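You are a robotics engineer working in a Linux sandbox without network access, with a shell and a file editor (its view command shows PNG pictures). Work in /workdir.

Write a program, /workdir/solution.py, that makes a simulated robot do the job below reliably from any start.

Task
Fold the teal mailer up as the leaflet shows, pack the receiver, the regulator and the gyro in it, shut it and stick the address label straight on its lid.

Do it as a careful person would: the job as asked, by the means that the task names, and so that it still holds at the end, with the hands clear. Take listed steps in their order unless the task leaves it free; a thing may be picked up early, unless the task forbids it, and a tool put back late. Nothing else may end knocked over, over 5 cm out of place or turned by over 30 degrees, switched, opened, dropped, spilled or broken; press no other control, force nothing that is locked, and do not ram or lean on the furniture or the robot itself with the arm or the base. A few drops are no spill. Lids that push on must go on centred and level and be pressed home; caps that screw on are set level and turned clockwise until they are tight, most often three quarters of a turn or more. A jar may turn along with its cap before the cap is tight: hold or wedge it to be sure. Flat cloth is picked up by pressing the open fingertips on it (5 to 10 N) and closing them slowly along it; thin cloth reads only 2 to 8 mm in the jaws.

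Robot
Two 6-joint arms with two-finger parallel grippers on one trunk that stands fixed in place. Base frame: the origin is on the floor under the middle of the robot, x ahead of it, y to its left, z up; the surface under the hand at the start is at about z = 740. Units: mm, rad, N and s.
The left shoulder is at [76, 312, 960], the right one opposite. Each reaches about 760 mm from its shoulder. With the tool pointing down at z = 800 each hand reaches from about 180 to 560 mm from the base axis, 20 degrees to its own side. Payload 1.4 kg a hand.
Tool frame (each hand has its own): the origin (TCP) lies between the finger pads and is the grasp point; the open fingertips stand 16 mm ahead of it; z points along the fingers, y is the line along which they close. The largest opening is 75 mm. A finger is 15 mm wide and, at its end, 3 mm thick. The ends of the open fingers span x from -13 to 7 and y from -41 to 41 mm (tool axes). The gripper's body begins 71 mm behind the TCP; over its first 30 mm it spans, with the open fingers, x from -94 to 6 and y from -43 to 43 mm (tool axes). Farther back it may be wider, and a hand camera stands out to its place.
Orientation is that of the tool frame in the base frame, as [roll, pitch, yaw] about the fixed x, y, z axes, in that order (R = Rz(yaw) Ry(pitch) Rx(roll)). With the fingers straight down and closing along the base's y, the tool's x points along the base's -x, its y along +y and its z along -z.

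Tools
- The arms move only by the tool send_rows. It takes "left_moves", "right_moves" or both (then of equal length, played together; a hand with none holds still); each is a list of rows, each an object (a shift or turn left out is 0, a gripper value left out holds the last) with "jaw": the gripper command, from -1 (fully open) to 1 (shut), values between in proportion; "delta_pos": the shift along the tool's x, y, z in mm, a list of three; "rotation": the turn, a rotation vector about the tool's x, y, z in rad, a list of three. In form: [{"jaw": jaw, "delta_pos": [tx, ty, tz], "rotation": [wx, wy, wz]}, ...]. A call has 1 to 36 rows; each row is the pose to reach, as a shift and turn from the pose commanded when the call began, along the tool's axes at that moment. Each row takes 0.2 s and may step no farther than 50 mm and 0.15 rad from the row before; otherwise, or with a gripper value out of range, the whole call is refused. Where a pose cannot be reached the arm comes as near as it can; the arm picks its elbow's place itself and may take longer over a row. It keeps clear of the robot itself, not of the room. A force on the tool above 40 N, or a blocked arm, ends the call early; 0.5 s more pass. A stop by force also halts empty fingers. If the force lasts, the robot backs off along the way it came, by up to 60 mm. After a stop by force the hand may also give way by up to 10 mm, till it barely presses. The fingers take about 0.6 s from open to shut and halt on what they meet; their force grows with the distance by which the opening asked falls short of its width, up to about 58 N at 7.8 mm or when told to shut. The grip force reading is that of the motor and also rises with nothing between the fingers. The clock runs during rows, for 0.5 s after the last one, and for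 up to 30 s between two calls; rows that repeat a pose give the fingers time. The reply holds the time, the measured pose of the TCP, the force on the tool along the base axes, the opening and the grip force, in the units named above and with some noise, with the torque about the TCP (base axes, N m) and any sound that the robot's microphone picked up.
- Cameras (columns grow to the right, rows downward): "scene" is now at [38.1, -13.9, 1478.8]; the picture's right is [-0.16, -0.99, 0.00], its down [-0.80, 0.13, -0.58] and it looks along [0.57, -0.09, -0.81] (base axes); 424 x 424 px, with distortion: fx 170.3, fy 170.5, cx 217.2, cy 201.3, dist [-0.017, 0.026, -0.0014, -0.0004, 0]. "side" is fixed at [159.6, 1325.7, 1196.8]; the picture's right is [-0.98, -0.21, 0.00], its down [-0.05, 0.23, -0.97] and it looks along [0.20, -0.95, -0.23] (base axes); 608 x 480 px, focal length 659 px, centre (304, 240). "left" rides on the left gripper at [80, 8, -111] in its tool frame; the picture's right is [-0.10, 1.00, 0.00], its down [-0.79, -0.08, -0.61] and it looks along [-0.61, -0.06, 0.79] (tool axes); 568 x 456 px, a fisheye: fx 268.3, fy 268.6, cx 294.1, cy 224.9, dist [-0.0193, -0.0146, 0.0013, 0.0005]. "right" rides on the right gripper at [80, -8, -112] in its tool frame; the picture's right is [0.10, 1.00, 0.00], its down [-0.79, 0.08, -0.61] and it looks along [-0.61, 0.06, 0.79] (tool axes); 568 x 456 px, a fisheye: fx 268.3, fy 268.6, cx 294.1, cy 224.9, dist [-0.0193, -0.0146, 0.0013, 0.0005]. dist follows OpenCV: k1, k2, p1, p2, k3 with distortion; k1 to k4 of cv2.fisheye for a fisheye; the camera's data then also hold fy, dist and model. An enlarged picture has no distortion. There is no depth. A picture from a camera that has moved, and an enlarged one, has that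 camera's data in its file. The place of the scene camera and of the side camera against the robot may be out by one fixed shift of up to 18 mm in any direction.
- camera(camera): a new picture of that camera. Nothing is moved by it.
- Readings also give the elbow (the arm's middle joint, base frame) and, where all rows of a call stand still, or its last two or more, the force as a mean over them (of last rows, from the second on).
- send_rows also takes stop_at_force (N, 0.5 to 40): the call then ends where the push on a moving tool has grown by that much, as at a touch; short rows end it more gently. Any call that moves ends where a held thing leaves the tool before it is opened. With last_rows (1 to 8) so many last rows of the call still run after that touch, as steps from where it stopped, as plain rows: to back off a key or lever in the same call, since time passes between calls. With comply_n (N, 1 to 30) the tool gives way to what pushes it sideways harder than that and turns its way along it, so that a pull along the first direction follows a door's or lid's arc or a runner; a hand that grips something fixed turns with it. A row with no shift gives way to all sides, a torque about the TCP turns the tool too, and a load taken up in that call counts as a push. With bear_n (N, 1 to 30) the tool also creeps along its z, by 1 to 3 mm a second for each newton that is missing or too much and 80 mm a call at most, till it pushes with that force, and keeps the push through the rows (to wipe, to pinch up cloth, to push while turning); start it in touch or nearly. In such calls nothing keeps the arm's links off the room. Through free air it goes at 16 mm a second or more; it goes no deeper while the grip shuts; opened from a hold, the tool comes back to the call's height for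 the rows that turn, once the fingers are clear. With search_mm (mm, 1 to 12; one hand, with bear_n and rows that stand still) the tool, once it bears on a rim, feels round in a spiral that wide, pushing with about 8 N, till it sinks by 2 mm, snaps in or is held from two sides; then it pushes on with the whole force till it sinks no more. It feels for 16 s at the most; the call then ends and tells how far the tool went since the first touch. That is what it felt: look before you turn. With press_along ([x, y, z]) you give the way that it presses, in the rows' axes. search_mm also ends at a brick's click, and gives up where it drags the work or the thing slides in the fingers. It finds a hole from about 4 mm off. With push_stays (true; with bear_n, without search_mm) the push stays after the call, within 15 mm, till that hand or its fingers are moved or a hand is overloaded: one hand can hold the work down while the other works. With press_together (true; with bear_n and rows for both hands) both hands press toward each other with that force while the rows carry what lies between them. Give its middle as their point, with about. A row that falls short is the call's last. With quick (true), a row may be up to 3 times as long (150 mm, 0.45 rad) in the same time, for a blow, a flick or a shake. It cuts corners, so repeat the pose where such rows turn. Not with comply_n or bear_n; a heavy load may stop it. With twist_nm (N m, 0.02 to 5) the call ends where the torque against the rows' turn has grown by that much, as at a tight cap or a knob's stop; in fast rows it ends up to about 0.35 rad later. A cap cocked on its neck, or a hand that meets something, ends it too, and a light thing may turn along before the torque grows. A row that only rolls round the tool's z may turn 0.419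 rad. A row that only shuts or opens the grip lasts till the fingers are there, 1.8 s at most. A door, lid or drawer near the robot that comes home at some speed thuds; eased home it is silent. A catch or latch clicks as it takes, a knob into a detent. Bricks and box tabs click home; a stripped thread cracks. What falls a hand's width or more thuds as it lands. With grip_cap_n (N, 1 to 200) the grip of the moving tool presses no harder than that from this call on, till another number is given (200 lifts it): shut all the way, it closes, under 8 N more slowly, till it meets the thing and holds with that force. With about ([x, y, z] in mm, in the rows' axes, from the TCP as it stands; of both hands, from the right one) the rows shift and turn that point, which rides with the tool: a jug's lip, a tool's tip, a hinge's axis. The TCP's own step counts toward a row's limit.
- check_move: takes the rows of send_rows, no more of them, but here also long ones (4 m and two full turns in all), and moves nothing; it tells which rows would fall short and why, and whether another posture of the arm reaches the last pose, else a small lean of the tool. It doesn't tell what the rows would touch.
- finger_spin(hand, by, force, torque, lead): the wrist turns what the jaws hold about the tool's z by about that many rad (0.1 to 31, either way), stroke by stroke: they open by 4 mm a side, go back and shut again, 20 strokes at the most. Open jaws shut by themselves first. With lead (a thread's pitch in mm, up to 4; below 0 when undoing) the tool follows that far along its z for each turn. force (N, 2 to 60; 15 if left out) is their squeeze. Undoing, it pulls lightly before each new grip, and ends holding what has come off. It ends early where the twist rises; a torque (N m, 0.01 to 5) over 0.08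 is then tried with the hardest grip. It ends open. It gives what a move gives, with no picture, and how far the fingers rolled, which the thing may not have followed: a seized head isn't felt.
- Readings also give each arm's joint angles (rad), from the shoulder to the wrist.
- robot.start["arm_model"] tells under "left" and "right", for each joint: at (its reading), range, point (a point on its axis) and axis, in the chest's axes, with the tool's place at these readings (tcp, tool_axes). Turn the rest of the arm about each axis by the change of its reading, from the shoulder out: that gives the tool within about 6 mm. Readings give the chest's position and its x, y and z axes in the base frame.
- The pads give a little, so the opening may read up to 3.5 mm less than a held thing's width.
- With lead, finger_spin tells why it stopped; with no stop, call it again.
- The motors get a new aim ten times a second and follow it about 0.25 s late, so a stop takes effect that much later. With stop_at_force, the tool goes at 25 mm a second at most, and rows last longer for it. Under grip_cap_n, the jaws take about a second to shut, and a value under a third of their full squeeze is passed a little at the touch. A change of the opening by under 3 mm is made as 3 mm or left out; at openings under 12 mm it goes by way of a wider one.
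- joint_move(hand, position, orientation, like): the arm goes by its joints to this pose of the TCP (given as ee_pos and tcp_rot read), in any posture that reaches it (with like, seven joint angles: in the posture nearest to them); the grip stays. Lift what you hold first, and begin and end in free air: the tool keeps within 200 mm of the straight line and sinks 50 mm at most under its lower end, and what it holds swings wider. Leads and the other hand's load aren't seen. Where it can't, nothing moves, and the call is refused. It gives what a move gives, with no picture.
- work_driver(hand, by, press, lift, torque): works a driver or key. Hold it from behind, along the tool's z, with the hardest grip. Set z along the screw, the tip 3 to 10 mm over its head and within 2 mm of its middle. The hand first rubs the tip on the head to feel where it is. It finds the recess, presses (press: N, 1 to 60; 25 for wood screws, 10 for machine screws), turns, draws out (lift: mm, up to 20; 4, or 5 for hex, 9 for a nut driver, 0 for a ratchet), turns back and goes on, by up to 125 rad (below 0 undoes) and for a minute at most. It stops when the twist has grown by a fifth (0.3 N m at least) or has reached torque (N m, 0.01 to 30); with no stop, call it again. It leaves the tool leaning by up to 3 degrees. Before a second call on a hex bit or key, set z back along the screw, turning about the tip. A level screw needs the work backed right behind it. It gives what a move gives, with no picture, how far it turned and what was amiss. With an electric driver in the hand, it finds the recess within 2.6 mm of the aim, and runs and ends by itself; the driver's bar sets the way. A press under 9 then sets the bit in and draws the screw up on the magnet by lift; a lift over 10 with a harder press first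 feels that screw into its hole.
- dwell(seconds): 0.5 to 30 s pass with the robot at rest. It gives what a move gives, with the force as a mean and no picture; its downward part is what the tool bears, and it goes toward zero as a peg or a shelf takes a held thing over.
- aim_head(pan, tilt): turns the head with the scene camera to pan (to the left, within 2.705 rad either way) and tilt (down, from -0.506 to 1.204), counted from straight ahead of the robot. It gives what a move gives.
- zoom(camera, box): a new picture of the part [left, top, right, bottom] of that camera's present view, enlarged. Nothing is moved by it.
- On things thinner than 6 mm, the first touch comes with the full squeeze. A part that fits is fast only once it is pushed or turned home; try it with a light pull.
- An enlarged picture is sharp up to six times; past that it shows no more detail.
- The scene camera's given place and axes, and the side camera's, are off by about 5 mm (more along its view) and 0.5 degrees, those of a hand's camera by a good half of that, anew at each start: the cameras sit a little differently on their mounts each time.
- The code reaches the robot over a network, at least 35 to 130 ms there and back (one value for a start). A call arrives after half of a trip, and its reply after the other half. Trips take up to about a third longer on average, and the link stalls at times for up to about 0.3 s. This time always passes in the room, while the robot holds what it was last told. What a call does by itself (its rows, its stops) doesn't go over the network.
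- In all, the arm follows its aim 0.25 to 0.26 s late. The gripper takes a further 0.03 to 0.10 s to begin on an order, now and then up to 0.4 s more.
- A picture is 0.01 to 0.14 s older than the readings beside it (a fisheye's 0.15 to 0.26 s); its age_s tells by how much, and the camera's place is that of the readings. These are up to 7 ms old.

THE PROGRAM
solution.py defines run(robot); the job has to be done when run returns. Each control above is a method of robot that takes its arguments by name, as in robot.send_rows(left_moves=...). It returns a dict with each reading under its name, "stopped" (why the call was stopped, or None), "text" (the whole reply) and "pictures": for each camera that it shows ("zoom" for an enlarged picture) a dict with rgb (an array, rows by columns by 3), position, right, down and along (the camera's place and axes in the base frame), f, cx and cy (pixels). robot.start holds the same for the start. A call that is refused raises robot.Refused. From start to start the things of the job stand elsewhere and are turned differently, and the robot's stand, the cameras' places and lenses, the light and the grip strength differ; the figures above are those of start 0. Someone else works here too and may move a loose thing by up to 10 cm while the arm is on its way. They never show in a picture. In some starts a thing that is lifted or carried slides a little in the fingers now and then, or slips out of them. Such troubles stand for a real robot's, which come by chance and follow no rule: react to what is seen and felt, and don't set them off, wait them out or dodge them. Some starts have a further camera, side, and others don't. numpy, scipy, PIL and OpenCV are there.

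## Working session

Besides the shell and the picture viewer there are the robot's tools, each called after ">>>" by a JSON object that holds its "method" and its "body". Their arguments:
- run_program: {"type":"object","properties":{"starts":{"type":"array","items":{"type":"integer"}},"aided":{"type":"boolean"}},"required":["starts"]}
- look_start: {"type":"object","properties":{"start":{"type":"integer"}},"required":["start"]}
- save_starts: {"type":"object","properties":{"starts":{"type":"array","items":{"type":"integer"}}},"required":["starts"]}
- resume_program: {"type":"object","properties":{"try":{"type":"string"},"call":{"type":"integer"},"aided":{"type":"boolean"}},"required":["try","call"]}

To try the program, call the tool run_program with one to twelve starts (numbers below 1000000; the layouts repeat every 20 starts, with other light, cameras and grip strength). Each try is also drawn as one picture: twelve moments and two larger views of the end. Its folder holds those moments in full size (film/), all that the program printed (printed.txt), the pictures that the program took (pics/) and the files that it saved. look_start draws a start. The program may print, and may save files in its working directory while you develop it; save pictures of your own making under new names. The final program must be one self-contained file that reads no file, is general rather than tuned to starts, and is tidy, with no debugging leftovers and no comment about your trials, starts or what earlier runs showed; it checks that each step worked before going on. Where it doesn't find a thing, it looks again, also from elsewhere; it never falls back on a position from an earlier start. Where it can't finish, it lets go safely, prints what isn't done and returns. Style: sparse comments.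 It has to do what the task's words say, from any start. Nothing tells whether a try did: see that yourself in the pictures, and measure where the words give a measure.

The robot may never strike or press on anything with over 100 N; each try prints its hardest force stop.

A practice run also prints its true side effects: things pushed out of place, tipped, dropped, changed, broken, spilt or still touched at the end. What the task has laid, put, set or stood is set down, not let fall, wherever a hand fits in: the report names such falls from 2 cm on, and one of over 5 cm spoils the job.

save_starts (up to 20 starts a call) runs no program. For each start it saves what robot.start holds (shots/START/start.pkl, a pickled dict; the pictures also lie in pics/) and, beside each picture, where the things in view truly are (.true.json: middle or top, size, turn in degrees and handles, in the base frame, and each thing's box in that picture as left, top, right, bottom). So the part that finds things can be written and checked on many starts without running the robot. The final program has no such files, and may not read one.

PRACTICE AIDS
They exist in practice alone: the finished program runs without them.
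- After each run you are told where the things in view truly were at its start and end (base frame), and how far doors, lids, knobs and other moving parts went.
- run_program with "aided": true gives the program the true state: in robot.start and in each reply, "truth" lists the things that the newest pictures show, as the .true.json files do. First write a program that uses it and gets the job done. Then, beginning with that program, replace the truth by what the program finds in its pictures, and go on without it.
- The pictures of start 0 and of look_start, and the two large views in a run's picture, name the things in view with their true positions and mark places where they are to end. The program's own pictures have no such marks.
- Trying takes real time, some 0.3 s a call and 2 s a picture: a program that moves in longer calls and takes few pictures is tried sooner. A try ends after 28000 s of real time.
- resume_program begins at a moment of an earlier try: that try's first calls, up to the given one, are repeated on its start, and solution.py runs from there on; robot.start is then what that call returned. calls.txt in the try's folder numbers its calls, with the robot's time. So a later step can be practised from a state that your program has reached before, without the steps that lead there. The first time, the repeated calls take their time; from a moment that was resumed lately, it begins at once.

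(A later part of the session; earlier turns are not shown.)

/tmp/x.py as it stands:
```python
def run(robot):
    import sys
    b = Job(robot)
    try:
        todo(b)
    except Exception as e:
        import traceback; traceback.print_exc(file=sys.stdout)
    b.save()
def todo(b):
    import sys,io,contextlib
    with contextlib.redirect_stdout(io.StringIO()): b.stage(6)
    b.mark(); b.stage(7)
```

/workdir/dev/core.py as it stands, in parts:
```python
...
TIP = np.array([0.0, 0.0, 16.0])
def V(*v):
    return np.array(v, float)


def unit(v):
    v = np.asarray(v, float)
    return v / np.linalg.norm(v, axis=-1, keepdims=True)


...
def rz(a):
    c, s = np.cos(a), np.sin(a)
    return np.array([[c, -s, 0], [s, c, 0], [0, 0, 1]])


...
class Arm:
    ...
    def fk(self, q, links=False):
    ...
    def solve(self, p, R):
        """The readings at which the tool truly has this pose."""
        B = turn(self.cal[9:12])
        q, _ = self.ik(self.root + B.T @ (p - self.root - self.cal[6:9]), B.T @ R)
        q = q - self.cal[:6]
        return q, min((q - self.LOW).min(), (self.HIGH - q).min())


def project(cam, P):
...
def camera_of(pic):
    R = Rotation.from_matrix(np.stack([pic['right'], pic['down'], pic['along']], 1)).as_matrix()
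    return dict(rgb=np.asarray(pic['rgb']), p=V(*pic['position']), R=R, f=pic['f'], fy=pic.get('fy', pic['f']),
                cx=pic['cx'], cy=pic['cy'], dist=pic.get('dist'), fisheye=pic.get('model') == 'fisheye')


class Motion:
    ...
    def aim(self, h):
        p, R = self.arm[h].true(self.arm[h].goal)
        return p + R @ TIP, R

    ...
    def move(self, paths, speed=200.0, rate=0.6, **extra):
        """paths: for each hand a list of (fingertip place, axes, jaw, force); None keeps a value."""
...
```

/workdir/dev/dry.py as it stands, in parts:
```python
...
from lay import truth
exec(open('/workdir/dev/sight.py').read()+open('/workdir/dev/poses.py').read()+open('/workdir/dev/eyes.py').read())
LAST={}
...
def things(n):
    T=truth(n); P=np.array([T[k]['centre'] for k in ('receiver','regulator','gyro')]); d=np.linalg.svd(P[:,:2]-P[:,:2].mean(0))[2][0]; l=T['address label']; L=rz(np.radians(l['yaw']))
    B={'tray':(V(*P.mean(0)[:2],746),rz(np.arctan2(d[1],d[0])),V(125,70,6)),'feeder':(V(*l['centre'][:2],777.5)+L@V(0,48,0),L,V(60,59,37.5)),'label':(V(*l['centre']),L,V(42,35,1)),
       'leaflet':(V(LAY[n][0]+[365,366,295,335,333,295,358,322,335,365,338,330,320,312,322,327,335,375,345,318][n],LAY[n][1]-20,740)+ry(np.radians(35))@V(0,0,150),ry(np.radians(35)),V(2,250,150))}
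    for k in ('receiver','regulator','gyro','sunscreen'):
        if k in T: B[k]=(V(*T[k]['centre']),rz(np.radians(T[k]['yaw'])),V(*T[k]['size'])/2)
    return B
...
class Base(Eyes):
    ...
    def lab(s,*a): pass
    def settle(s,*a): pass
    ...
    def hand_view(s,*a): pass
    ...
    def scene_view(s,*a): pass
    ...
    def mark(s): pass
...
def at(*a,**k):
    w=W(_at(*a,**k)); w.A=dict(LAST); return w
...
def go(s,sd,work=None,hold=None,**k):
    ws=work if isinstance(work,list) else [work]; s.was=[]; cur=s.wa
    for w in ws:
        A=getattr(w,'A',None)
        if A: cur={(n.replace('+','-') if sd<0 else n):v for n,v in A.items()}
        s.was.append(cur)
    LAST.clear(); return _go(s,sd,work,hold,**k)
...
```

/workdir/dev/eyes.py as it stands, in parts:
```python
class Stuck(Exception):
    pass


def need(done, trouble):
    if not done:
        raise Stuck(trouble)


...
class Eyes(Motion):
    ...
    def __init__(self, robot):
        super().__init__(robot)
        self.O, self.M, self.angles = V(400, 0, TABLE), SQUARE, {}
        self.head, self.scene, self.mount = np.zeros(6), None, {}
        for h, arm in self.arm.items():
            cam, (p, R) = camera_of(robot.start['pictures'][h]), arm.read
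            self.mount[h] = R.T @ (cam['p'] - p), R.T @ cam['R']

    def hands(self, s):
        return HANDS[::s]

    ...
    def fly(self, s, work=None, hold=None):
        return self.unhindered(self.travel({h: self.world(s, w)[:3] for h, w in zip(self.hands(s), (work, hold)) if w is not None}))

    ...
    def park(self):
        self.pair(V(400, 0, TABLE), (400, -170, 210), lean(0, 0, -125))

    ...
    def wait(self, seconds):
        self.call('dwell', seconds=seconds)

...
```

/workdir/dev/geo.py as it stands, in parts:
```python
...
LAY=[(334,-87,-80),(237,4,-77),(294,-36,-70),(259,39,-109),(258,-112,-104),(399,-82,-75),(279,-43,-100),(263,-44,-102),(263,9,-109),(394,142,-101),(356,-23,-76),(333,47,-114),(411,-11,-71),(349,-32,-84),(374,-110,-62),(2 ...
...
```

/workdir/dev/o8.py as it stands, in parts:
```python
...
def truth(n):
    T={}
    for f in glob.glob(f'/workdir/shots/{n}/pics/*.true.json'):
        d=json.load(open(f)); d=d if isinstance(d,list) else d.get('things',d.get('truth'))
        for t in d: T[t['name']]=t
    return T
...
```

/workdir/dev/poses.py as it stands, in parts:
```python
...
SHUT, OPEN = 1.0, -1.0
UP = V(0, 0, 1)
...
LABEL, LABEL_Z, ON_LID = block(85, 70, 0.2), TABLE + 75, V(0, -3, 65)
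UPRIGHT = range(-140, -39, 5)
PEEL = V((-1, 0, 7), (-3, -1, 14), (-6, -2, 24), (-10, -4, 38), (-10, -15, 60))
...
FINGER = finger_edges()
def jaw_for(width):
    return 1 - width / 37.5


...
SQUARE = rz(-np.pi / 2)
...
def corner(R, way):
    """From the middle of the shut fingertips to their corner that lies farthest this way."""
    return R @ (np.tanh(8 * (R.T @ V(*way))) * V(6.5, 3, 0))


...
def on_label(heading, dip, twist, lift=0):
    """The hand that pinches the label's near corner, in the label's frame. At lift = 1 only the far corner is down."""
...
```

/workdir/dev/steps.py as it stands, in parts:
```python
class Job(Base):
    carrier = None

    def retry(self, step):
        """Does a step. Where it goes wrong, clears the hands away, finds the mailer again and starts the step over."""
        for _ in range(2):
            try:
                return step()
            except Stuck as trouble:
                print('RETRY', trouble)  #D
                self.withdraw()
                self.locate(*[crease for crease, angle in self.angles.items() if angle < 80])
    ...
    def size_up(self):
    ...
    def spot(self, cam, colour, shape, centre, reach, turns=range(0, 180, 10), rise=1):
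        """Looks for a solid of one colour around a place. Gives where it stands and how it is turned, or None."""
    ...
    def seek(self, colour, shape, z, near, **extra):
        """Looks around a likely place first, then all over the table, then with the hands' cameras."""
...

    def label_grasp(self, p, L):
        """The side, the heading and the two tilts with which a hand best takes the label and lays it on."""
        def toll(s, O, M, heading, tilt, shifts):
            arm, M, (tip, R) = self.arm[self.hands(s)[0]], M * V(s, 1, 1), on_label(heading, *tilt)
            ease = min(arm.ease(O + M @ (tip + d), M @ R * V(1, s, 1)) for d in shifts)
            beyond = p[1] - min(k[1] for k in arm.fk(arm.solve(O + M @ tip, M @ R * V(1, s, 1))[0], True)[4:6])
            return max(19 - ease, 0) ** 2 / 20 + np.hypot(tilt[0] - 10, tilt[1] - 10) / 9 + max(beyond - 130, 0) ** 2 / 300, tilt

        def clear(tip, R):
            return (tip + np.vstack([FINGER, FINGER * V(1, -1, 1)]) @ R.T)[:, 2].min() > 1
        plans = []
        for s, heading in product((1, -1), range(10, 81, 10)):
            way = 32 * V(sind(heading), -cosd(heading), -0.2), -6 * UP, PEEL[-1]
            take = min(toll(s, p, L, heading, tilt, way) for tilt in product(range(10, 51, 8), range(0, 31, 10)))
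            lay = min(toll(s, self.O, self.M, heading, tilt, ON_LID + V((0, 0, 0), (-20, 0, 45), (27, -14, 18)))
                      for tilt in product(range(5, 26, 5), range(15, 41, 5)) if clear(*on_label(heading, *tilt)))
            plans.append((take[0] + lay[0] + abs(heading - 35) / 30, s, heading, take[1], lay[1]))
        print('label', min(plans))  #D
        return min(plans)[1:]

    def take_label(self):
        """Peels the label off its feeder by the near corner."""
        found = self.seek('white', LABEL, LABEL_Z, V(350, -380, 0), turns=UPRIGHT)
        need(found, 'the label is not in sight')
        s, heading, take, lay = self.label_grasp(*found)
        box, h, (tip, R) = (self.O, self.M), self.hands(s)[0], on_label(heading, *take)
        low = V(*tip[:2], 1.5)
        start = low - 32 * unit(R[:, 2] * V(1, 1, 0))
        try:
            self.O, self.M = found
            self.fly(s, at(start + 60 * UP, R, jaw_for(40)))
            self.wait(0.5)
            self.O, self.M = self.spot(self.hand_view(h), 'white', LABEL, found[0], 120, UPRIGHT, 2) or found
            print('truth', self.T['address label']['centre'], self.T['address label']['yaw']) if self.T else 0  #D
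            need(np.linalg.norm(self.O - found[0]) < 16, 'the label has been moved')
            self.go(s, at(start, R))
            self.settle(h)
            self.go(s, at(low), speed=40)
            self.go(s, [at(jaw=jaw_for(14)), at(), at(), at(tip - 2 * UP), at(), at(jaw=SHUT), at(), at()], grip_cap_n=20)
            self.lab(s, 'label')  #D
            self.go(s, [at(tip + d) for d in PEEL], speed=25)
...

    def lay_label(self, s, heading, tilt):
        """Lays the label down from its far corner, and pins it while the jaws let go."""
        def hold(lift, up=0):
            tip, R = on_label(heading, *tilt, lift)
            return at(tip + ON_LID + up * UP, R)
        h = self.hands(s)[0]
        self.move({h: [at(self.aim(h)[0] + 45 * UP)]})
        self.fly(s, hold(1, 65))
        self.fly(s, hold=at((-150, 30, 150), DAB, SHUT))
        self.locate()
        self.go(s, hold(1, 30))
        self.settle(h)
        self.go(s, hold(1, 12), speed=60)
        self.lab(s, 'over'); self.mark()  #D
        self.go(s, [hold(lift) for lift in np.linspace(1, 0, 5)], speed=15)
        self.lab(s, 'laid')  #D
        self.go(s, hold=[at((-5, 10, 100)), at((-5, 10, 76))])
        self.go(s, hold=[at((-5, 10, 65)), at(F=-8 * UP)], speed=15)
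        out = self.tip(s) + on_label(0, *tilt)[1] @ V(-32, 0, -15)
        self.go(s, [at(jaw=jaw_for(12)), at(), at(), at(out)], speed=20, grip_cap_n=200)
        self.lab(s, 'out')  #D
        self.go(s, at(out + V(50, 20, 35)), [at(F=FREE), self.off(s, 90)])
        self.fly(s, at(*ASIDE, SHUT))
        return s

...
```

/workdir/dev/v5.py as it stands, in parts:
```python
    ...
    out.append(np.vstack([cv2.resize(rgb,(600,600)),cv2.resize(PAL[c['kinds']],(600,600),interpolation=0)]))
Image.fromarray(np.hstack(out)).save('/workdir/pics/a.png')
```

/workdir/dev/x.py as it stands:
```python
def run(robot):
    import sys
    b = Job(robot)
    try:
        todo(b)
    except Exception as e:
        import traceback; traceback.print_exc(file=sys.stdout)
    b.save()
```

```bash
cd /workdir && cat > dev/t24.py <<'E'
from dry import *
ims=[]
import pickle
for n in range(20):
    T=truth(n); l=T['address label']
    st=pickle.load(open(f'/workdir/shots/{n}/start.pkl','rb')); c=camera_of(st['pictures']['scene'])
    X,Y=np.meshgrid(np.arange(800,100,-3.),np.arange(-200,-900,-3.),indexing='ij')
    u=project(c,np.stack([X,Y,0*X+740],-1)).astype(np.float32)-.5
    im=cv2.remap(c['rgb'][...,::-1].copy(),u[...,0],u[...,1],cv2.INTER_CUBIC)
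    for y in (-500,-600,-700): cv2.line(im,(int((-200-y)/3),0),(int((-200-y)/3),233),(0,0,255))
    cv2.putText(im,f"{n} {l['centre'][0]:.0f} {l['centre'][1]:.0f} {l['yaw']:.0f}",(3,14),0,.45,(255,255,255)); ims.append(cv2.resize(im,None,fx=1.5,fy=1.5))
    print(n,l['centre'][:2],l['yaw'],LAY[n], [ (k,v['centre'][:2]) for k,v in T.items() if k=='sunscreen'])
cv2.imwrite('/workdir/pics/a.png',np.vstack([np.hstack(ims[i:i+5]) for i in range(0,20,5)]))
E
cd dev && python3 t24.py
```

```text
0 [354.0, -434.0] -109.0 (334, -87, -80) [('sunscreen', [315.0, 535.0])]
1 [278.0, -338.0] -98.0 (237, 4, -77) []
2 [249.0, -356.0] -93.0 (294, -36, -70) [('sunscreen', [215.0, 585.0])]
3 [272.0, -309.0] -116.0 (259, 39, -109) [('sunscreen', [215.0, 635.0])]
4 [328.0, -466.0] -94.0 (258, -112, -104) []
5 [391.0, -485.0] -70.0 (399, -82, -75) [('sunscreen', [315.0, 485.0])]
6 [318.0, -404.0] -58.0 (279, -43, -100) [('sunscreen', [265.0, 585.0])]
7 [251.0, -363.0] -91.0 (263, -44, -102) []
8 [327.0, -410.0] -106.0 (263, 9, -109) []
9 [433.0, -299.0] -89.0 (394, 142, -101) []
10 [371.0, -451.0] -122.0 (356, -23, -76) [('sunscreen', [315.0, 535.0])]
11 [359.0, -356.0] -70.0 (333, 47, -114) [('sunscreen', [265.0, 635.0])]
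12 [442.0, -373.0] -59.0 (411, -11, -71) [('sunscreen', [365.0, 585.0])]
13 [341.0, -354.0] -115.0 (349, -32, -84) [('sunscreen', [265.0, 635.0])]
14 [410.0, -433.0] -81.0 (374, -110, -62) [('sunscreen', [315.0, 535.0])]
15 [252.0, -333.0] -98.0 (257, -3, -98) []
16 [306.0, -448.0] -115.0 (277, -100, -113) []
17 [351.0, -458.0] -88.0 (348, -40, -73) [('sunscreen', [315.0, 535.0])]
18 [358.0, -368.0] -70.0 (311, -14, -72) [('sunscreen', [265.0, 585.0])]
19 [305.0, -338.0] -80.0 (281, 49, -76) []
```

View /workdir/pics/a.png

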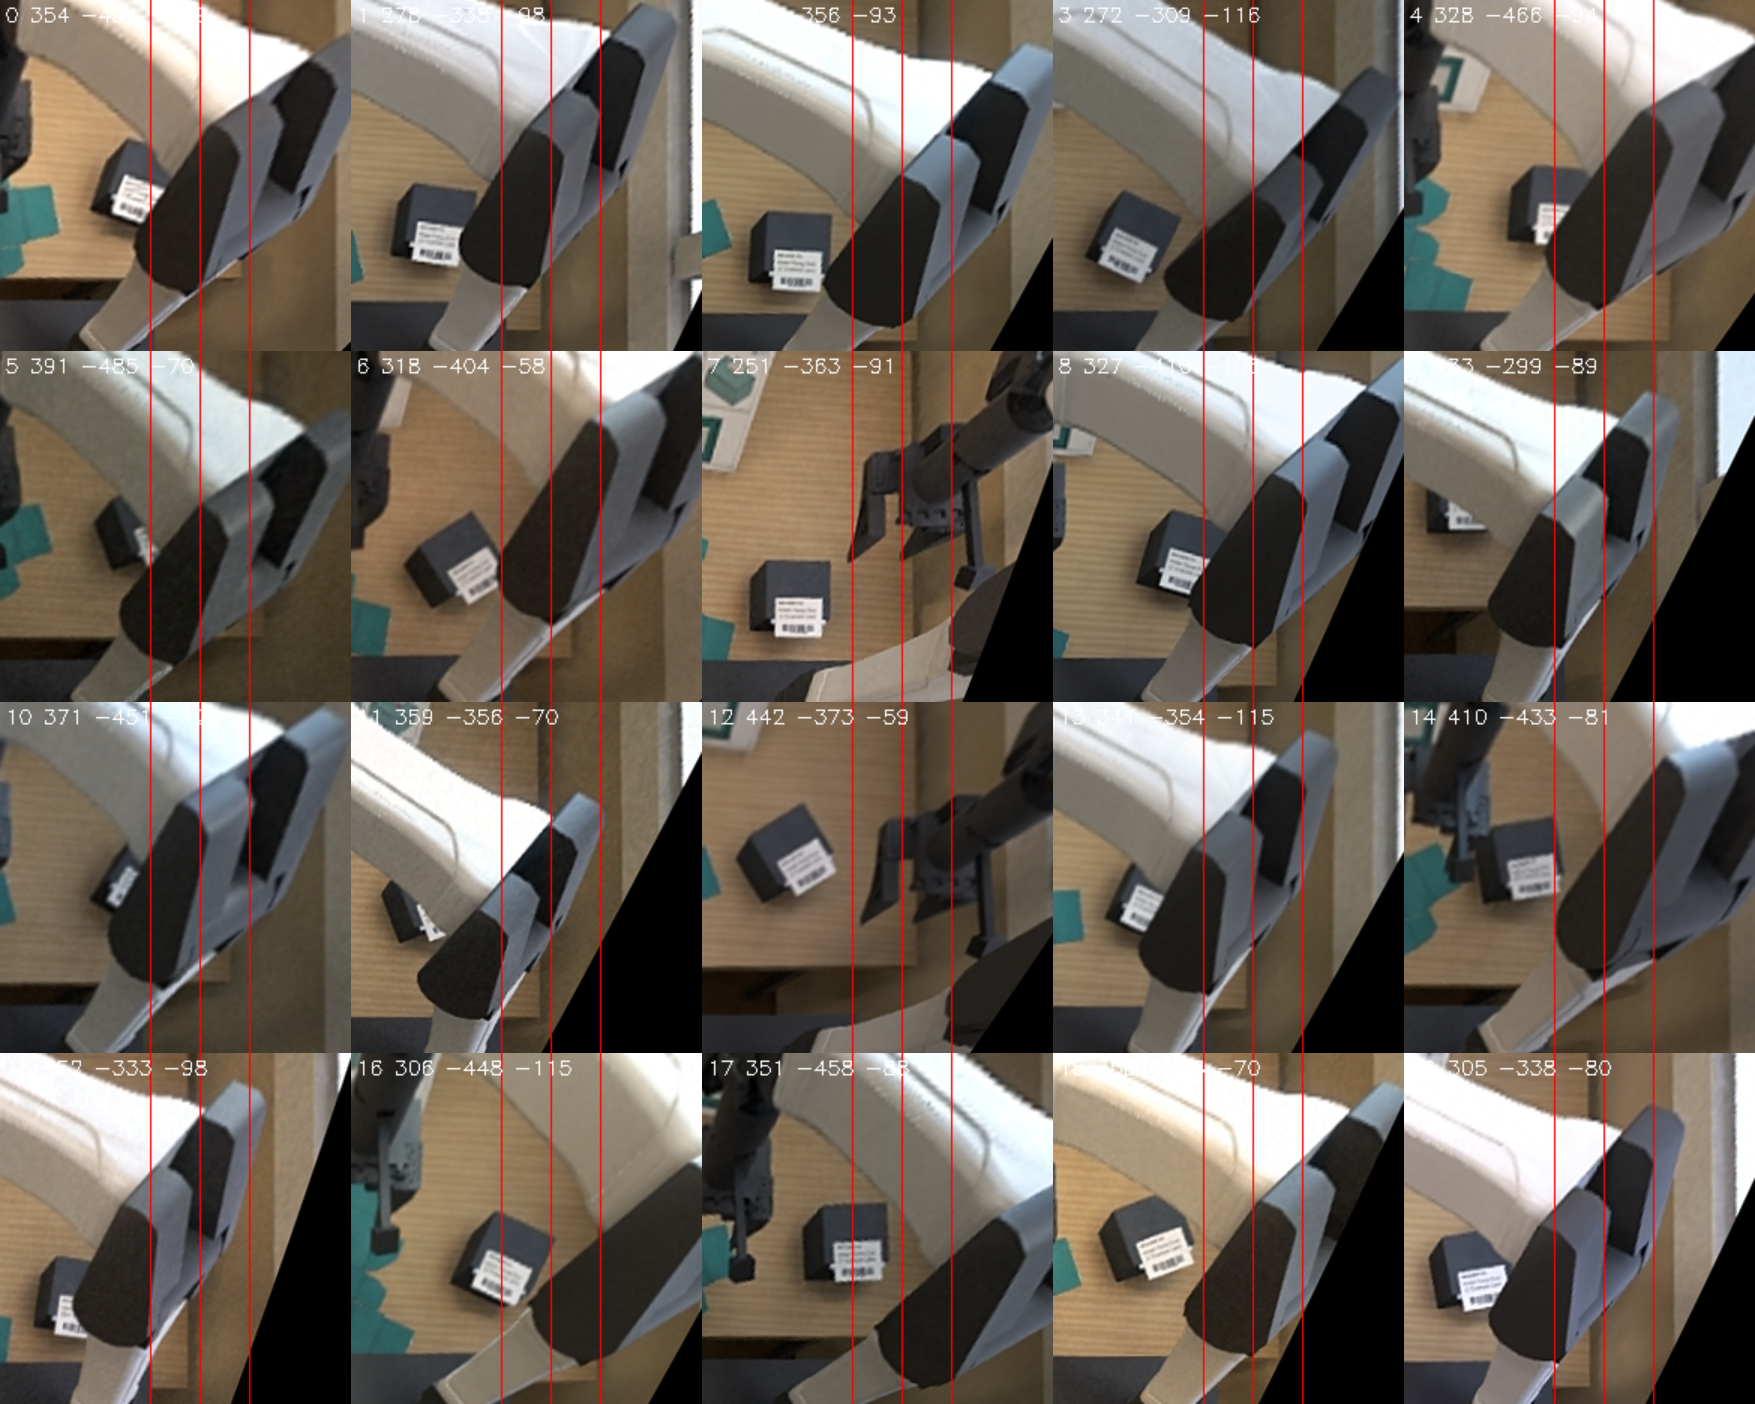

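```bash
cd /workdir && sed -n 75,171p dev/dry.py | cut -c1-220; cat dev/d4.py
```

```text
            P=parts(a,a.q,s.w[h]); H[h]={n:(v-s.O)@s.M for n,v in P.items()}
            if h in hs:
                m=np.minimum(a.q-a.LOW,a.HIGH-a.q); R.append((h[0]+' m',np.degrees(m.min()),f'j{m.argmin()+1}')); R.append((h[0]+' elbow',np.degrees(a.q[2]-a.LOW[2]),''))
                d=a.q+a.give(a.q,a.push)
                R.append((h[0]+' plank',min(plank(np.vstack(list(x.values()))) for x in (P,parts(a,d,s.w[h]))),''))
                Q=np.vstack(list(P.values())); R+=[(h[0]+' obst '+k,apart(v,B),n) for k,B in s.B.items() if apart(Q[::20],B)<70 for n,v in P.items() if not(n=='finger' and (k=='label' or k=='tray' and s.picking))]
            for n,v in H[h].items():
                if s.O[2]>750: continue
                if not end and s.wa: continue
                d,i=T.query(v,distance_upper_bound=14)
                for nm in set(names[i[d<14]]):
                    if n!='finger' or FINGERS: R.append((f'{h[0]} {n}:{nm}',d[d<14][names[i[d<14]]==nm].min()-1.5,''))
                R.append((f'{h[0]} {n}:table',v[:,2].min()+(15 if n=='finger' else 0),'') ) if n!='finger' or (h in hs and a.push[2]>-1) else None
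        Q=T.data[::7]@s.M.T+s.O; R+=[('card '+k,apart(Q,B),'') for k,B in s.B.items() if s.O[2]<750]
        C={h:np.vstack(list(parts(a,a.q+a.give(a.q,a.push),s.w[h]).values())) for h,a in s.arm.items()}; R.append(('cgap',cKDTree(C['left'][::2]).query(C['right'][::2],distance_upper_bound=60)[0].min(),''))
        Ql=np.vstack(list(H['left'].values()))[::2]; R.append(('gap',cKDTree(Ql).query(np.vstack(list(H['right'].values()))[::2],distance_upper_bound=60)[0].min(),'')); s.H=H
    def report(s):
        f=sys._getframe(2)
        while f.f_code.co_name in ('go','fly','press','both'): f=f.f_back
        B={}
        for k,v,t in s.rows:
            if k not in B or v<B[k][0]: B[k]=(v,t)
        lim=lambda k: 18 if k.endswith(' m') else 40 if 'elbow' in k else 30 if 'plank' in k else 40 if k=='cgap' else 20 if k=='gap' or 'table' in k or 'obst' in k else 2 if 'finger' in k or 'card' in k else 9
        o=' '.join(f'{k}={v:.0f}{t}' for k,(v,t) in B.items() if v<lim(k))
        for k,(v,t) in B.items():
            if v<lim(k)*s.slack and 'finger' not in k and v<s.worst.get(k,(999,))[0]: s.worst[k]=(v,t,f'{f.f_code.co_name}:{f.f_lineno}')
        if o and s.verbose: print(f'  {f.f_code.co_name}:{f.f_lineno}',o)
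        s.rows=[]
    def sumup(s): o=' '.join(f'{k}={v:.0f}{t}@{w}' for k,(v,t,w) in s.worst.items()); s.worst={}; return o
    def pic(s,tag=''):
        ims=[]; T,_=cloud({**s.A,**s.wa})
        for A in (V([1,0,0],[0,-1,0],[0,0,1]),V([1,0,0],[0,0,-1],[0,-1,0]),V([0,1,0],[0,0,-1],[1,0,0])):
            im=np.full((330,420,3),255,np.uint8); L=[(T.data,(150,150,0))]+[(v,{'finger':(0,0,200),'cam':(0,160,0)}.get(n,(60,60,60) if k=='right' else (160,100,100))) for k in s.H for n,v in s.H[k].items() if n!='fore']
            Q=np.vstack([v@A.T for v,c in L]); C=np.vstack([np.tile(c,(len(v),1)) for v,c in L]); o=Q[:,2].argsort(); u=(Q[o,:2]*.85+[210,165 if A[2,2] else 310]).astype(int); ok=(u>=0).all(1)&(u<[420,330]).all(1)
            im[u[ok,1],u[ok,0]]=C[o][ok]; cv2.putText(im,tag,(3,12),0,.4,(0,0,0)); ims.append(im)
        s.draw.append(np.hstack(ims))
FINGERS='-f' in sys.argv
exec(compile(open('/workdir/dev/steps.py').read(),'steps.py','exec'))
_at=at
def at(*a,**k):
    w=W(_at(*a,**k)); w.A=dict(LAST); return w
_go=Job.go
def go(s,sd,work=None,hold=None,**k):
    ws=work if isinstance(work,list) else [work]; s.was=[]; cur=s.wa
    for w in ws:
        A=getattr(w,'A',None)
        if A: cur={(n.replace('+','-') if sd<0 else n):v for n,v in A.items()}
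        s.was.append(cur)
    LAST.clear(); return _go(s,sd,work,hold,**k)
Job.go=go
_grip=Job.grip
def grip(s,back,front=0,*a,**k):
    w=_grip(s,back,front,*a,**k); w.A['tip']=front; LAST['tip']=front; return w
Job.grip=grip
def done(b,**A): b.A.update({k.replace('_',' ').replace('P','+').replace('N','-'):v for k,v in A.items()}); b.wa={}; LAST.clear()

def spot(s,cam,colour,shape,centre,*a,**k):
    n={'green':'receiver','blue':'regulator','yellow':'gyro','white':'address label'}[colour]; t=s.truth[n]
    if colour=='white' and a[0]==8: return None
    if colour=='white' and a[0]==60: s.nl=getattr(s,'nl',0)+1; return (centre,s.M) if s.nl>1 else None
    return V(*t['centre'][:2],centre[2]),rz(np.radians(t['yaw']))
Job.spot=spot
_put=Job.put; _pick=Job.pick
def pick(s,name,*a):
    s.B.pop(name); s.picking=True; s.width=lambda h:PARTS[name][1][1]; r=_pick(s,name,*a); s.picking=False; del s.width; return r
def put(s,name,*a):
    s.width=lambda h:PARTS[name][1][1]; _put(s,name,*a); del s.width; s.truth[name]['centre']=s.O
Job.put=put; Job.pick=pick
def after(name,f):
    old=getattr(Job,name)
    def g(s,*a,**k):
        LAST.clear(); r=old(s,*a,**k); s.A.update(f(s,*a) or {}); s.wa={}; LAST.clear(); return r
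    setattr(Job,name,g)
_cb=Job.press
def press(s,*a,**k):
    for w in k.get('work') if isinstance(k.get('work'),list) else []: w.A={}
    return _cb(s,*a,**k)
Job.press=press
after('choose_start',lambda s:{})
after('break_front',lambda s,sd:{'front':26,'back':45,'wing'+TAG[sd]:0})
after('crease_front',lambda s,*a:{'front':85}); after('crease_back',lambda s,*a:{'back':86})
after('fold_ear',lambda s,sd,w:{w+' ear'+TAG[sd]:86})
after('roll_side',lambda s,sd:WALLS[sd]); after('twist_wing',lambda s,sd:{'wing'+TAG[sd]:67}); after('squeeze_wing',lambda s,sd:{'wing'+TAG[sd]:98})
after('fold_tuck',lambda s,sd:{'tuck':52}); after('flatten_tuck',lambda s,sd:{'tuck':65,'lid':0}); after('shut_lid',lambda s,sd:{'tuck':90,'lid':90,'back':90}); after('label_grasp',lambda *a:{})
def seat(s,sd,old=Job.seat):
    s.clicks=0; old(s,sd); s.clicks=2; return True
Job.seat=seat
Job.stage=lambda s,k:s.plan()[k][1]()
def lid_angle(s):
    s.fly(1,at(*BESIDE,SHUT)); return s.A.get('lid',0)
Job.lid_angle=lid_angle
Job.check=lambda s:s.park()
_w=Job.squeeze_wing
def squeeze_wing(s,sd):
    s.width=lambda h:7; _w(s,sd); del s.width
Job.squeeze_wing=squeeze_wing
Job.T={}
from dry import *
import io,contextlib
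for n in map(int,sys.argv[1].split(',')):
    b=Job(n); b.verbose=False; b.slack=.6; print('==',n,LAY[n],end=' ')
    for k in range(int(max(sys.argv[2]))+1):
        with contextlib.redirect_stdout(io.StringIO()) as f: b.stage(k)
        o=b.sumup()+''.join(l for l in f.getvalue().replace('np.float64','').split('\n') if l.startswith(('label','start')))
        if o and str(k) in sys.argv[2]: print('  ',k,o)
    print('   time',round(b.time))
```

```bash
cd /workdir && python3 - <<'E'
p='dev/steps.py'; t=open(p).read()
a=t.index("    def label_grasp"); b=t.index("    def lay_label")
t=t[:a]+'''    def label_grasp(self, p, L):
        """The side, the heading and the two tilts with which a hand best takes the label and lays it on.
        The arm keeps from reaching far past the feeder, where the table ends."""
        def toll(s, O, M, heading, tilt, places):
            arm, M, R = self.arm[self.hands(s)[0]], M * V(s, 1, 1), on_label(heading, *tilt)[1]
            ease = min(arm.ease(O + M @ tip, M @ R * V(1, s, 1)) for tip in places)
            *_, wrist, hub, motor = arm.fk(arm.solve(O + M @ (places[0] - R @ TIP), M @ R * V(1, s, 1))[0], True)
            beyond = p[1] - min(wrist[1] - 45, (hub - 75 * motor)[1] - 36)
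            return max(19 - ease, 0) ** 2 / 20 + np.hypot(tilt[0] - 10, tilt[1] - 10) / 9 + max(beyond - 200, 0) ** 2 / 100, tilt, round(ease), round(beyond)

        def clear(tip, R):
            return (tip + np.vstack([FINGER, FINGER * V(1, -1, 1)]) @ R.T)[:, 2].min() > 1
        plans = []
        for s, heading in set(product((1, -1), range(10, 91, 10))) - self.grasps:
            take = min(toll(s, p, L, heading, tilt, (start - 12 * UP, low, tip + PEEL[-1]))
                       for tilt in product(range(10, 51, 8), range(0, 31, 10)) for start, low, tip, _ in [to_label(heading, *tilt)])
            lay = min(toll(s, self.O, self.M, heading, tilt, ON_LID + on_label(heading, *tilt)[0] + V((0, 0, 0), (-20, 0, 45), (27, -14, 18)))
                      for tilt in product(range(5, 26, 5), range(15, 41, 5)) if clear(*on_label(heading, *tilt)))
            plans.append((take[0] + lay[0] + abs(heading - 35) / 30, s, heading, take[1], lay[1], take[2:], lay[2:]))
        for q in sorted(plans)[:3]: print('label', round(q[0], 1), q[1:])  #D
        return min(plans)[1:5]

    def take_label(self):
        """Peels the label off its feeder by the near corner."""
        found = self.seek('white', LABEL, LABEL_Z, V(350, -380, 0), turns=UPRIGHT)
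        need(found, 'the label is not in sight')
        s, heading, take, lay = self.label_grasp(*found)
        box, h, (start, low, tip, R) = (self.O, self.M), self.hands(s)[0], to_label(heading, *take)
        try:
            self.O, self.M = found
            self.grasps.add((s, heading))
            self.fly(s, at(start + 60 * UP, R, jaw_for(40)))
            self.wait(0.5)
            self.O, self.M = self.spot(self.hand_view(h), 'white', LABEL, found[0], 120, UPRIGHT, 2) or found
            print('truth', self.T['address label']['centre'], self.T['address label']['yaw']) if self.T else 0  #D
            need(np.linalg.norm(self.O - found[0]) < 16, 'the label has been moved')
            need(self.go(s, at(start, R)), 'the label is out of reach')
            self.settle(h)
            need(self.go(s, at(low), speed=40), 'the label is out of reach')
            self.grasps.clear()
            self.go(s, [at(jaw=jaw_for(14)), at(), at(), at(tip - 2 * UP), at(), at(jaw=SHUT), at(), at()], grip_cap_n=20)
            self.lab(s, 'label')  #D
            self.go(s, [at(tip + d) for d in PEEL], speed=25)
            self.lab(s, 'peeled')  #D
        finally:
            self.O, self.M = box
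        left = self.spot(self.scene_view(found[0], 130), 'white', LABEL, found[0], 8, UPRIGHT)
        need(not left or np.linalg.norm(left[0] - found[0]) > 12, 'the label was missed')
        return s, heading, lay

'''+t[b:]
t=t.replace("    carrier = None\n","    carrier = None\n    grasps = set()\n")
open(p,'w').write(t)
p='dev/poses.py'; t=open(p).read()
t=t.replace('''

class Stuck''','''

def to_label(heading, dip, twist):
    """The fingertips' way to that pinch: beside the label, astride it, and shut; and the hand's axes."""
    tip, R = on_label(heading, dip, twist)
    low = V(*tip[:2], 1.5)
    return low - 32 * unit(R[:, 2] * V(1, 1, 0)), low, tip, R


class Stuck''')
open(p,'w').write(t)
E
cat > dev/t25.py <<'E'
from dry import *
WALL=[-705,-605,-655,-605,-755,-755,-655,-655,-655,-555,-705,-605,-655,-605,-705,-605,-755,-705,-655,-605]
for n in map(int,sys.argv[1].split(',')):
    b=Job(n); l=b.truth['address label']; b.O,b.M=V(370,0,740),SQUARE
    print('==',n,l['centre'][:2],l['yaw'],'wall',l['centre'][1]-WALL[n]); b.label_grasp(V(*l['centre']),rz(np.radians(l['yaw'])))
E
cd dev; (python3 t25.py 0,1,2,3,4,5,6,7,8,9 > /tmp/o1 & python3 t25.py 10,11,12,13,14,15,16,17,18,19 >/tmp/o2; wait; cat /tmp/o1 /tmp/o2)
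```

```text
== 0 [354.0, -434.0] -109.0 wall 271.0
== 10 [371.0, -451.0] -122.0 wall 254.0Traceback (most recent call last):
  File "/workdir/dev/t25.py", line 5, in <module>
    print('==',n,l['centre'][:2],l['yaw'],'wall',l['centre'][1]-WALL[n]); b.label_grasp(V(*l['centre']),rz(np.radians(l['yaw'])))
                                                                          ~~~~~~~~~~~~~^^^^^^^^^^^^^^^^^^^^^^^^^^^^^^^^^^^^^^^^^^
  File "/workdir/dev/dry.py", line 146, in g
    LAST.clear(); r=old(s,*a,**k); s.A.update(f(s,*a) or {}); s.wa={}; LAST.clear(); return r
                    ~~~^^^^^^^^^^
  File "steps.py", line 692, in label_grasp
    take = min(toll(s, p, L, heading, tilt, (start - 12 * UP, low, tip + PEEL[-1]))
               for tilt in product(range(10, 51, 8), range(0, 31, 10)) for start, low, tip, _ in [to_label(heading, *tilt)])
  File "steps.py", line 693, in <genexpr>
    for tilt in product(range(10, 51, 8), range(0, 31, 10)) for start, low, tip, _ in [to_label(heading, *tilt)])
                                                                                       ^^^^^^^^
NameError: name 'to_label' is not defined. Did you mean: 'on_label'?
Traceback (most recent call last):
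  File "/workdir/dev/t25.py", line 5, in <module>
    print('==',n,l['centre'][:2],l['yaw'],'wall',l['centre'][1]-WALL[n]); b.label_grasp(V(*l['centre']),rz(np.radians(l['yaw'])))
                                                                          ~~~~~~~~~~~~~^^^^^^^^^^^^^^^^^^^^^^^^^^^^^^^^^^^^^^^^^^
  File "/workdir/dev/dry.py", line 146, in g
    LAST.clear(); r=old(s,*a,**k); s.A.update(f(s,*a) or {}); s.wa={}; LAST.clear(); return r
                    ~~~^^^^^^^^^^
  File "steps.py", line 692, in label_grasp
    take = min(toll(s, p, L, heading, tilt, (start - 12 * UP, low, tip + PEEL[-1]))
  File "steps.py", line 693, in <genexpr>
    for tilt in product(range(10, 51, 8), range(0, 31, 10)) for start, low, tip, _ in [to_label(heading, *tilt)])
                                                                                       ^^^^^^^^
NameError: name 'to_label' is not defined. Did you mean: 'on_label'?
```

```bash
cd /workdir && grep -n "class Stuck" dev/poses.py dev/eyes.py; python3 - <<'E'
p='dev/poses.py'; t=open(p).read().rstrip('\n')+'''


def to_label(heading, dip, twist):
    """The fingertips' way to that pinch: beside the label, astride it, and shut; and the hand's axes."""
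    tip, R = on_label(heading, dip, twist)
    low = V(*tip[:2], 1.5)
    return low - 32 * unit(R[:, 2] * V(1, 1, 0)), low, tip, R


'''
open(p,'w').write(t)
E
cd dev; (python3 t25.py 0,1,2,3,4,5,6,7,8,9 > /tmp/o1 & python3 t25.py 10,11,12,13,14,15,16,17,18,19 >/tmp/o2; wait; cat /tmp/o1 /tmp/o2)
```

```text
dev/eyes.py:1:class Stuck(Exception):
== 0 [354.0, -434.0] -109.0 wall 271.0
label 4.0 (-1, 50, (10, 10), (25, 30), (16, -194), (17, -525))
label 6.9 (1, 20, (34, 0), (25, 25), (18, 182), (14, -249))
label 7.2 (1, 30, (42, 10), (25, 35), (32, 204), (18, -249))
== 1 [278.0, -338.0] -98.0 wall 267.0
label 4.2 (-1, 90, (18, 10), (5, 20), (17, -188), (22, -487))
label 5.1 (-1, 70, (26, 30), (10, 20), (19, -140), (22, -491))
label 5.5 (-1, 80, (26, 30), (10, 20), (21, -146), (30, -493))
== 2 [249.0, -356.0] -93.0 wall 299.0
label 6.4 (-1, 90, (18, 30), (5, 20), (15, -149), (22, -505))
label 6.4 (-1, 80, (26, 30), (10, 20), (15, -147), (30, -511))
label 7.1 (-1, 70, (26, 30), (10, 20), (13, -136), (22, -509))
== 3 [272.0, -309.0] -116.0 wall 296.0
label 2.6 (-1, 80, (10, 10), (10, 20), (33, -173), (30, -464))
label 3.1 (-1, 90, (10, 10), (5, 20), (24, -150), (22, -458))
label 3.4 (-1, 70, (18, 10), (10, 20), (17, -184), (22, -462))
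== 4 [328.0, -466.0] -94.0 wall 289.0
label 8.4 (1, 30, (50, 30), (25, 35), (30, 180), (18, -281))
label 8.5 (1, 20, (50, 20), (25, 25), (29, 178), (14, -281))
label 10.1 (1, 10, (42, 0), (20, 20), (24, 207), (11, -291))
== 5 [391.0, -485.0] -70.0 wall 270.0
label 8.9 (1, 20, (50, 30), (25, 25), (52, 193), (14, -300))
label 9.3 (1, 10, (34, 30), (20, 20), (26, 196), (11, -310))
label 15.6 (1, 30, (50, 30), (25, 35), (36, 227), (18, -300))
== 6 [318.0, -404.0] -58.0 wall 251.0
label 15.7 (-1, 90, (10, 30), (5, 20), (5, -126), (22, -553))
label 16.3 (1, 20, (50, 30), (25, 25), (10, 219), (14, -219))
label 20.3 (1, 10, (50, 20), (20, 20), (10, 223), (11, -229))
== 7 [251.0, -363.0] -91.0 wall 292.0
label 6.4 (-1, 90, (18, 30), (5, 20), (15, -150), (22, -512))
label 7.2 (-1, 80, (26, 30), (10, 20), (13, -146), (30, -518))
label 8.2 (-1, 70, (26, 30), (10, 20), (11, -134), (22, -516))
== 8 [327.0, -410.0] -106.0 wall 245.0
label 2.3 (-1, 70, (10, 10), (10, 20), (21, -197), (22, -563))
label 4.9 (-1, 60, (26, 20), (15, 20), (20, -161), (15, -552))
label 7.7 (1, 40, (42, 30), (25, 35), (23, 192), (18, -205))
== 9 [433.0, -299.0] -89.0 wall 256.0
label 2.3 (-1, 70, (10, 10), (10, 20), (26, -193), (22, -452))
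label 2.6 (-1, 80, (10, 10), (10, 20), (26, -197), (30, -454))
label 2.8 (-1, 60, (10, 10), (15, 20), (25, -182), (15, -441))
== 10 [371.0, -451.0] -122.0 wall 254.0
label 6.2 (1, 40, (34, 10), (25, 35), (27, 189), (18, -246))
label 6.3 (1, 30, (34, 10), (25, 35), (17, 143), (18, -266))
label 6.6 (1, 50, (26, 30), (25, 30), (17, 184), (17, -219))
== 11 [359.0, -356.0] -70.0 wall 249.0
label 5.2 (-1, 90, (10, 20), (5, 20), (15, -169), (22, -505))
label 7.8 (-1, 80, (18, 30), (10, 20), (12, -130), (30, -511))
label 8.9 (1, 20, (50, 30), (25, 25), (25, 180), (14, -171))
== 12 [442.0, -373.0] -59.0 wall 282.0
label 2.8 (-1, 80, (10, 10), (10, 20), (17, -153), (30, -528))
label 3.0 (-1, 70, (10, 10), (10, 20), (15, -128), (22, -526))
label 3.2 (-1, 90, (10, 10), (5, 20), (18, -172), (22, -522))
== 13 [341.0, -354.0] -115.0 wall 251.0
label 2.3 (-1, 70, (10, 10), (10, 20), (32, -190), (22, -507))
label 2.8 (-1, 60, (10, 10), (15, 20), (31, -197), (15, -496))
label 3.6 (-1, 50, (10, 10), (25, 30), (25, -198), (17, -445))
== 14 [410.0, -433.0] -81.0 wall 272.0
label 6.9 (1, 20, (26, 30), (25, 25), (32, 204), (14, -248))
label 7.3 (1, 10, (18, 20), (20, 20), (25, 201), (11, -258))
label 8.4 (1, 30, (50, 30), (25, 35), (53, 198), (18, -248))
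== 15 [252.0, -333.0] -98.0 wall 272.0
label 5.2 (-1, 70, (26, 30), (10, 20), (18, -139), (22, -486))
label 5.5 (-1, 80, (26, 30), (10, 20), (19, -146), (30, -488))
label 5.8 (-1, 90, (18, 30), (5, 20), (17, -144), (22, -482))
== 16 [306.0, -448.0] -115.0 wall 307.0
label 7.2 (1, 30, (42, 10), (25, 35), (17, 190), (18, -263))
label 7.3 (1, 40, (42, 20), (25, 35), (28, 202), (18, -243))
label 8.7 (1, 50, (34, 30), (25, 30), (22, 213), (17, -216))
== 17 [351.0, -458.0] -88.0 wall 247.0
label 7.8 (1, 30, (42, 30), (25, 35), (19, 203), (18, -273))
label 7.8 (1, 20, (42, 20), (25, 25), (18, 200), (14, -273))
label 9.4 (1, 10, (42, 10), (20, 20), (21, 192), (11, -283))
== 18 [358.0, -368.0] -70.0 wall 287.0
label 5.3 (-1, 90, (10, 30), (5, 20), (21, -146), (22, -517))
label 8.0 (-1, 80, (18, 30), (10, 20), (11, -129), (30, -523))
label 8.9 (1, 20, (50, 30), (25, 25), (24, 182), (14, -183))
== 19 [305.0, -338.0] -80.0 wall 267.0
label 5.6 (-1, 90, (18, 30), (5, 20), (17, -153), (22, -487))
label 7.3 (-1, 80, (18, 30), (10, 20), (12, -142), (30, -493))
label 8.6 (1, 30, (50, 30), (25, 35), (21, 203), (18, -153))
```

```bash
cd /workdir && python3 - <<'E'
p='dev/steps.py'; t=open(p).read()
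t=t.replace("(start - 12 * UP, low, tip + PEEL[-1])","(start - 5 * UP, low, tip + PEEL[-1])")
t=t.replace("abs(heading - 35) / 30, s, heading","abs(heading - 35) / 30 + (heading > 80), s, heading")
t=t.replace("for q in sorted(plans)[:3]: print('label'","for q in sorted(plans)[:2]: print('label'")
t=t.replace("""            self.wait(0.5)
            self.O, self.M = self.spot(self.hand_view(h), 'white', LABEL, found[0], 120, UPRIGHT, 2) or found
""","""            self.settle(h)
            self.go(s, at(start + 55 * UP))
            self.wait(0.5)
            cam = self.hand_view(h)
            self.O, self.M = self.spot(cam, 'white', LABEL, found[0], 20, UPRIGHT, 3) or self.spot(cam, 'white', LABEL, found[0], 120, UPRIGHT, 3) or found
""")
t=t.replace("need(np.linalg.norm(self.O - found[0]) < 16,","need(np.linalg.norm((self.O - found[0])[:2]) < 16,")
t=t.replace("""        left = self.spot(self.scene_view(found[0], 130), 'white', LABEL, found[0], 8, UPRIGHT)
        need(not left or np.linalg.norm(left[0] - found[0]) > 12, 'the label was missed')
        return s, heading, lay

    def lay_label(self, s, heading, tilt):""","""        return s, heading, lay, found[0]

    def lay_label(self, s, heading, tilt, feeder):""")
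t=t.replace("""        self.fly(s, hold(1, 65))
""","""        self.fly(s, hold(1, 65))
        need(not self.spot(self.scene_view(feeder, 130), 'white', LABEL, feeder, 8, UPRIGHT), 'the label was missed')
""")
open(p,'w').write(t)
E
cat > dev/x1.py <<'E'
def todo(b):
    import sys; sys.stdout=open('out.txt','w',buffering=1)
    b.size_up(); b.O,b.M=V(370,0,740),SQUARE; b.park(); b.mark()
    s,heading,tilt,feeder=b.take_label(); h=b.hands(s)[0]
    b.move({h: [at(b.aim(h)[0] + 45 * UP)]}); tip,R=on_label(heading,*tilt,1); b.fly(s,at(tip+ON_LID+65*UP,R)); 
    print(b.spot(b.scene_view(feeder, 130), 'white', LABEL, feeder, 8, UPRIGHT)); b.lab(s,'hover')
E
./mk "dev/x.py dev/x1.py"
```

```text
(no output)
```

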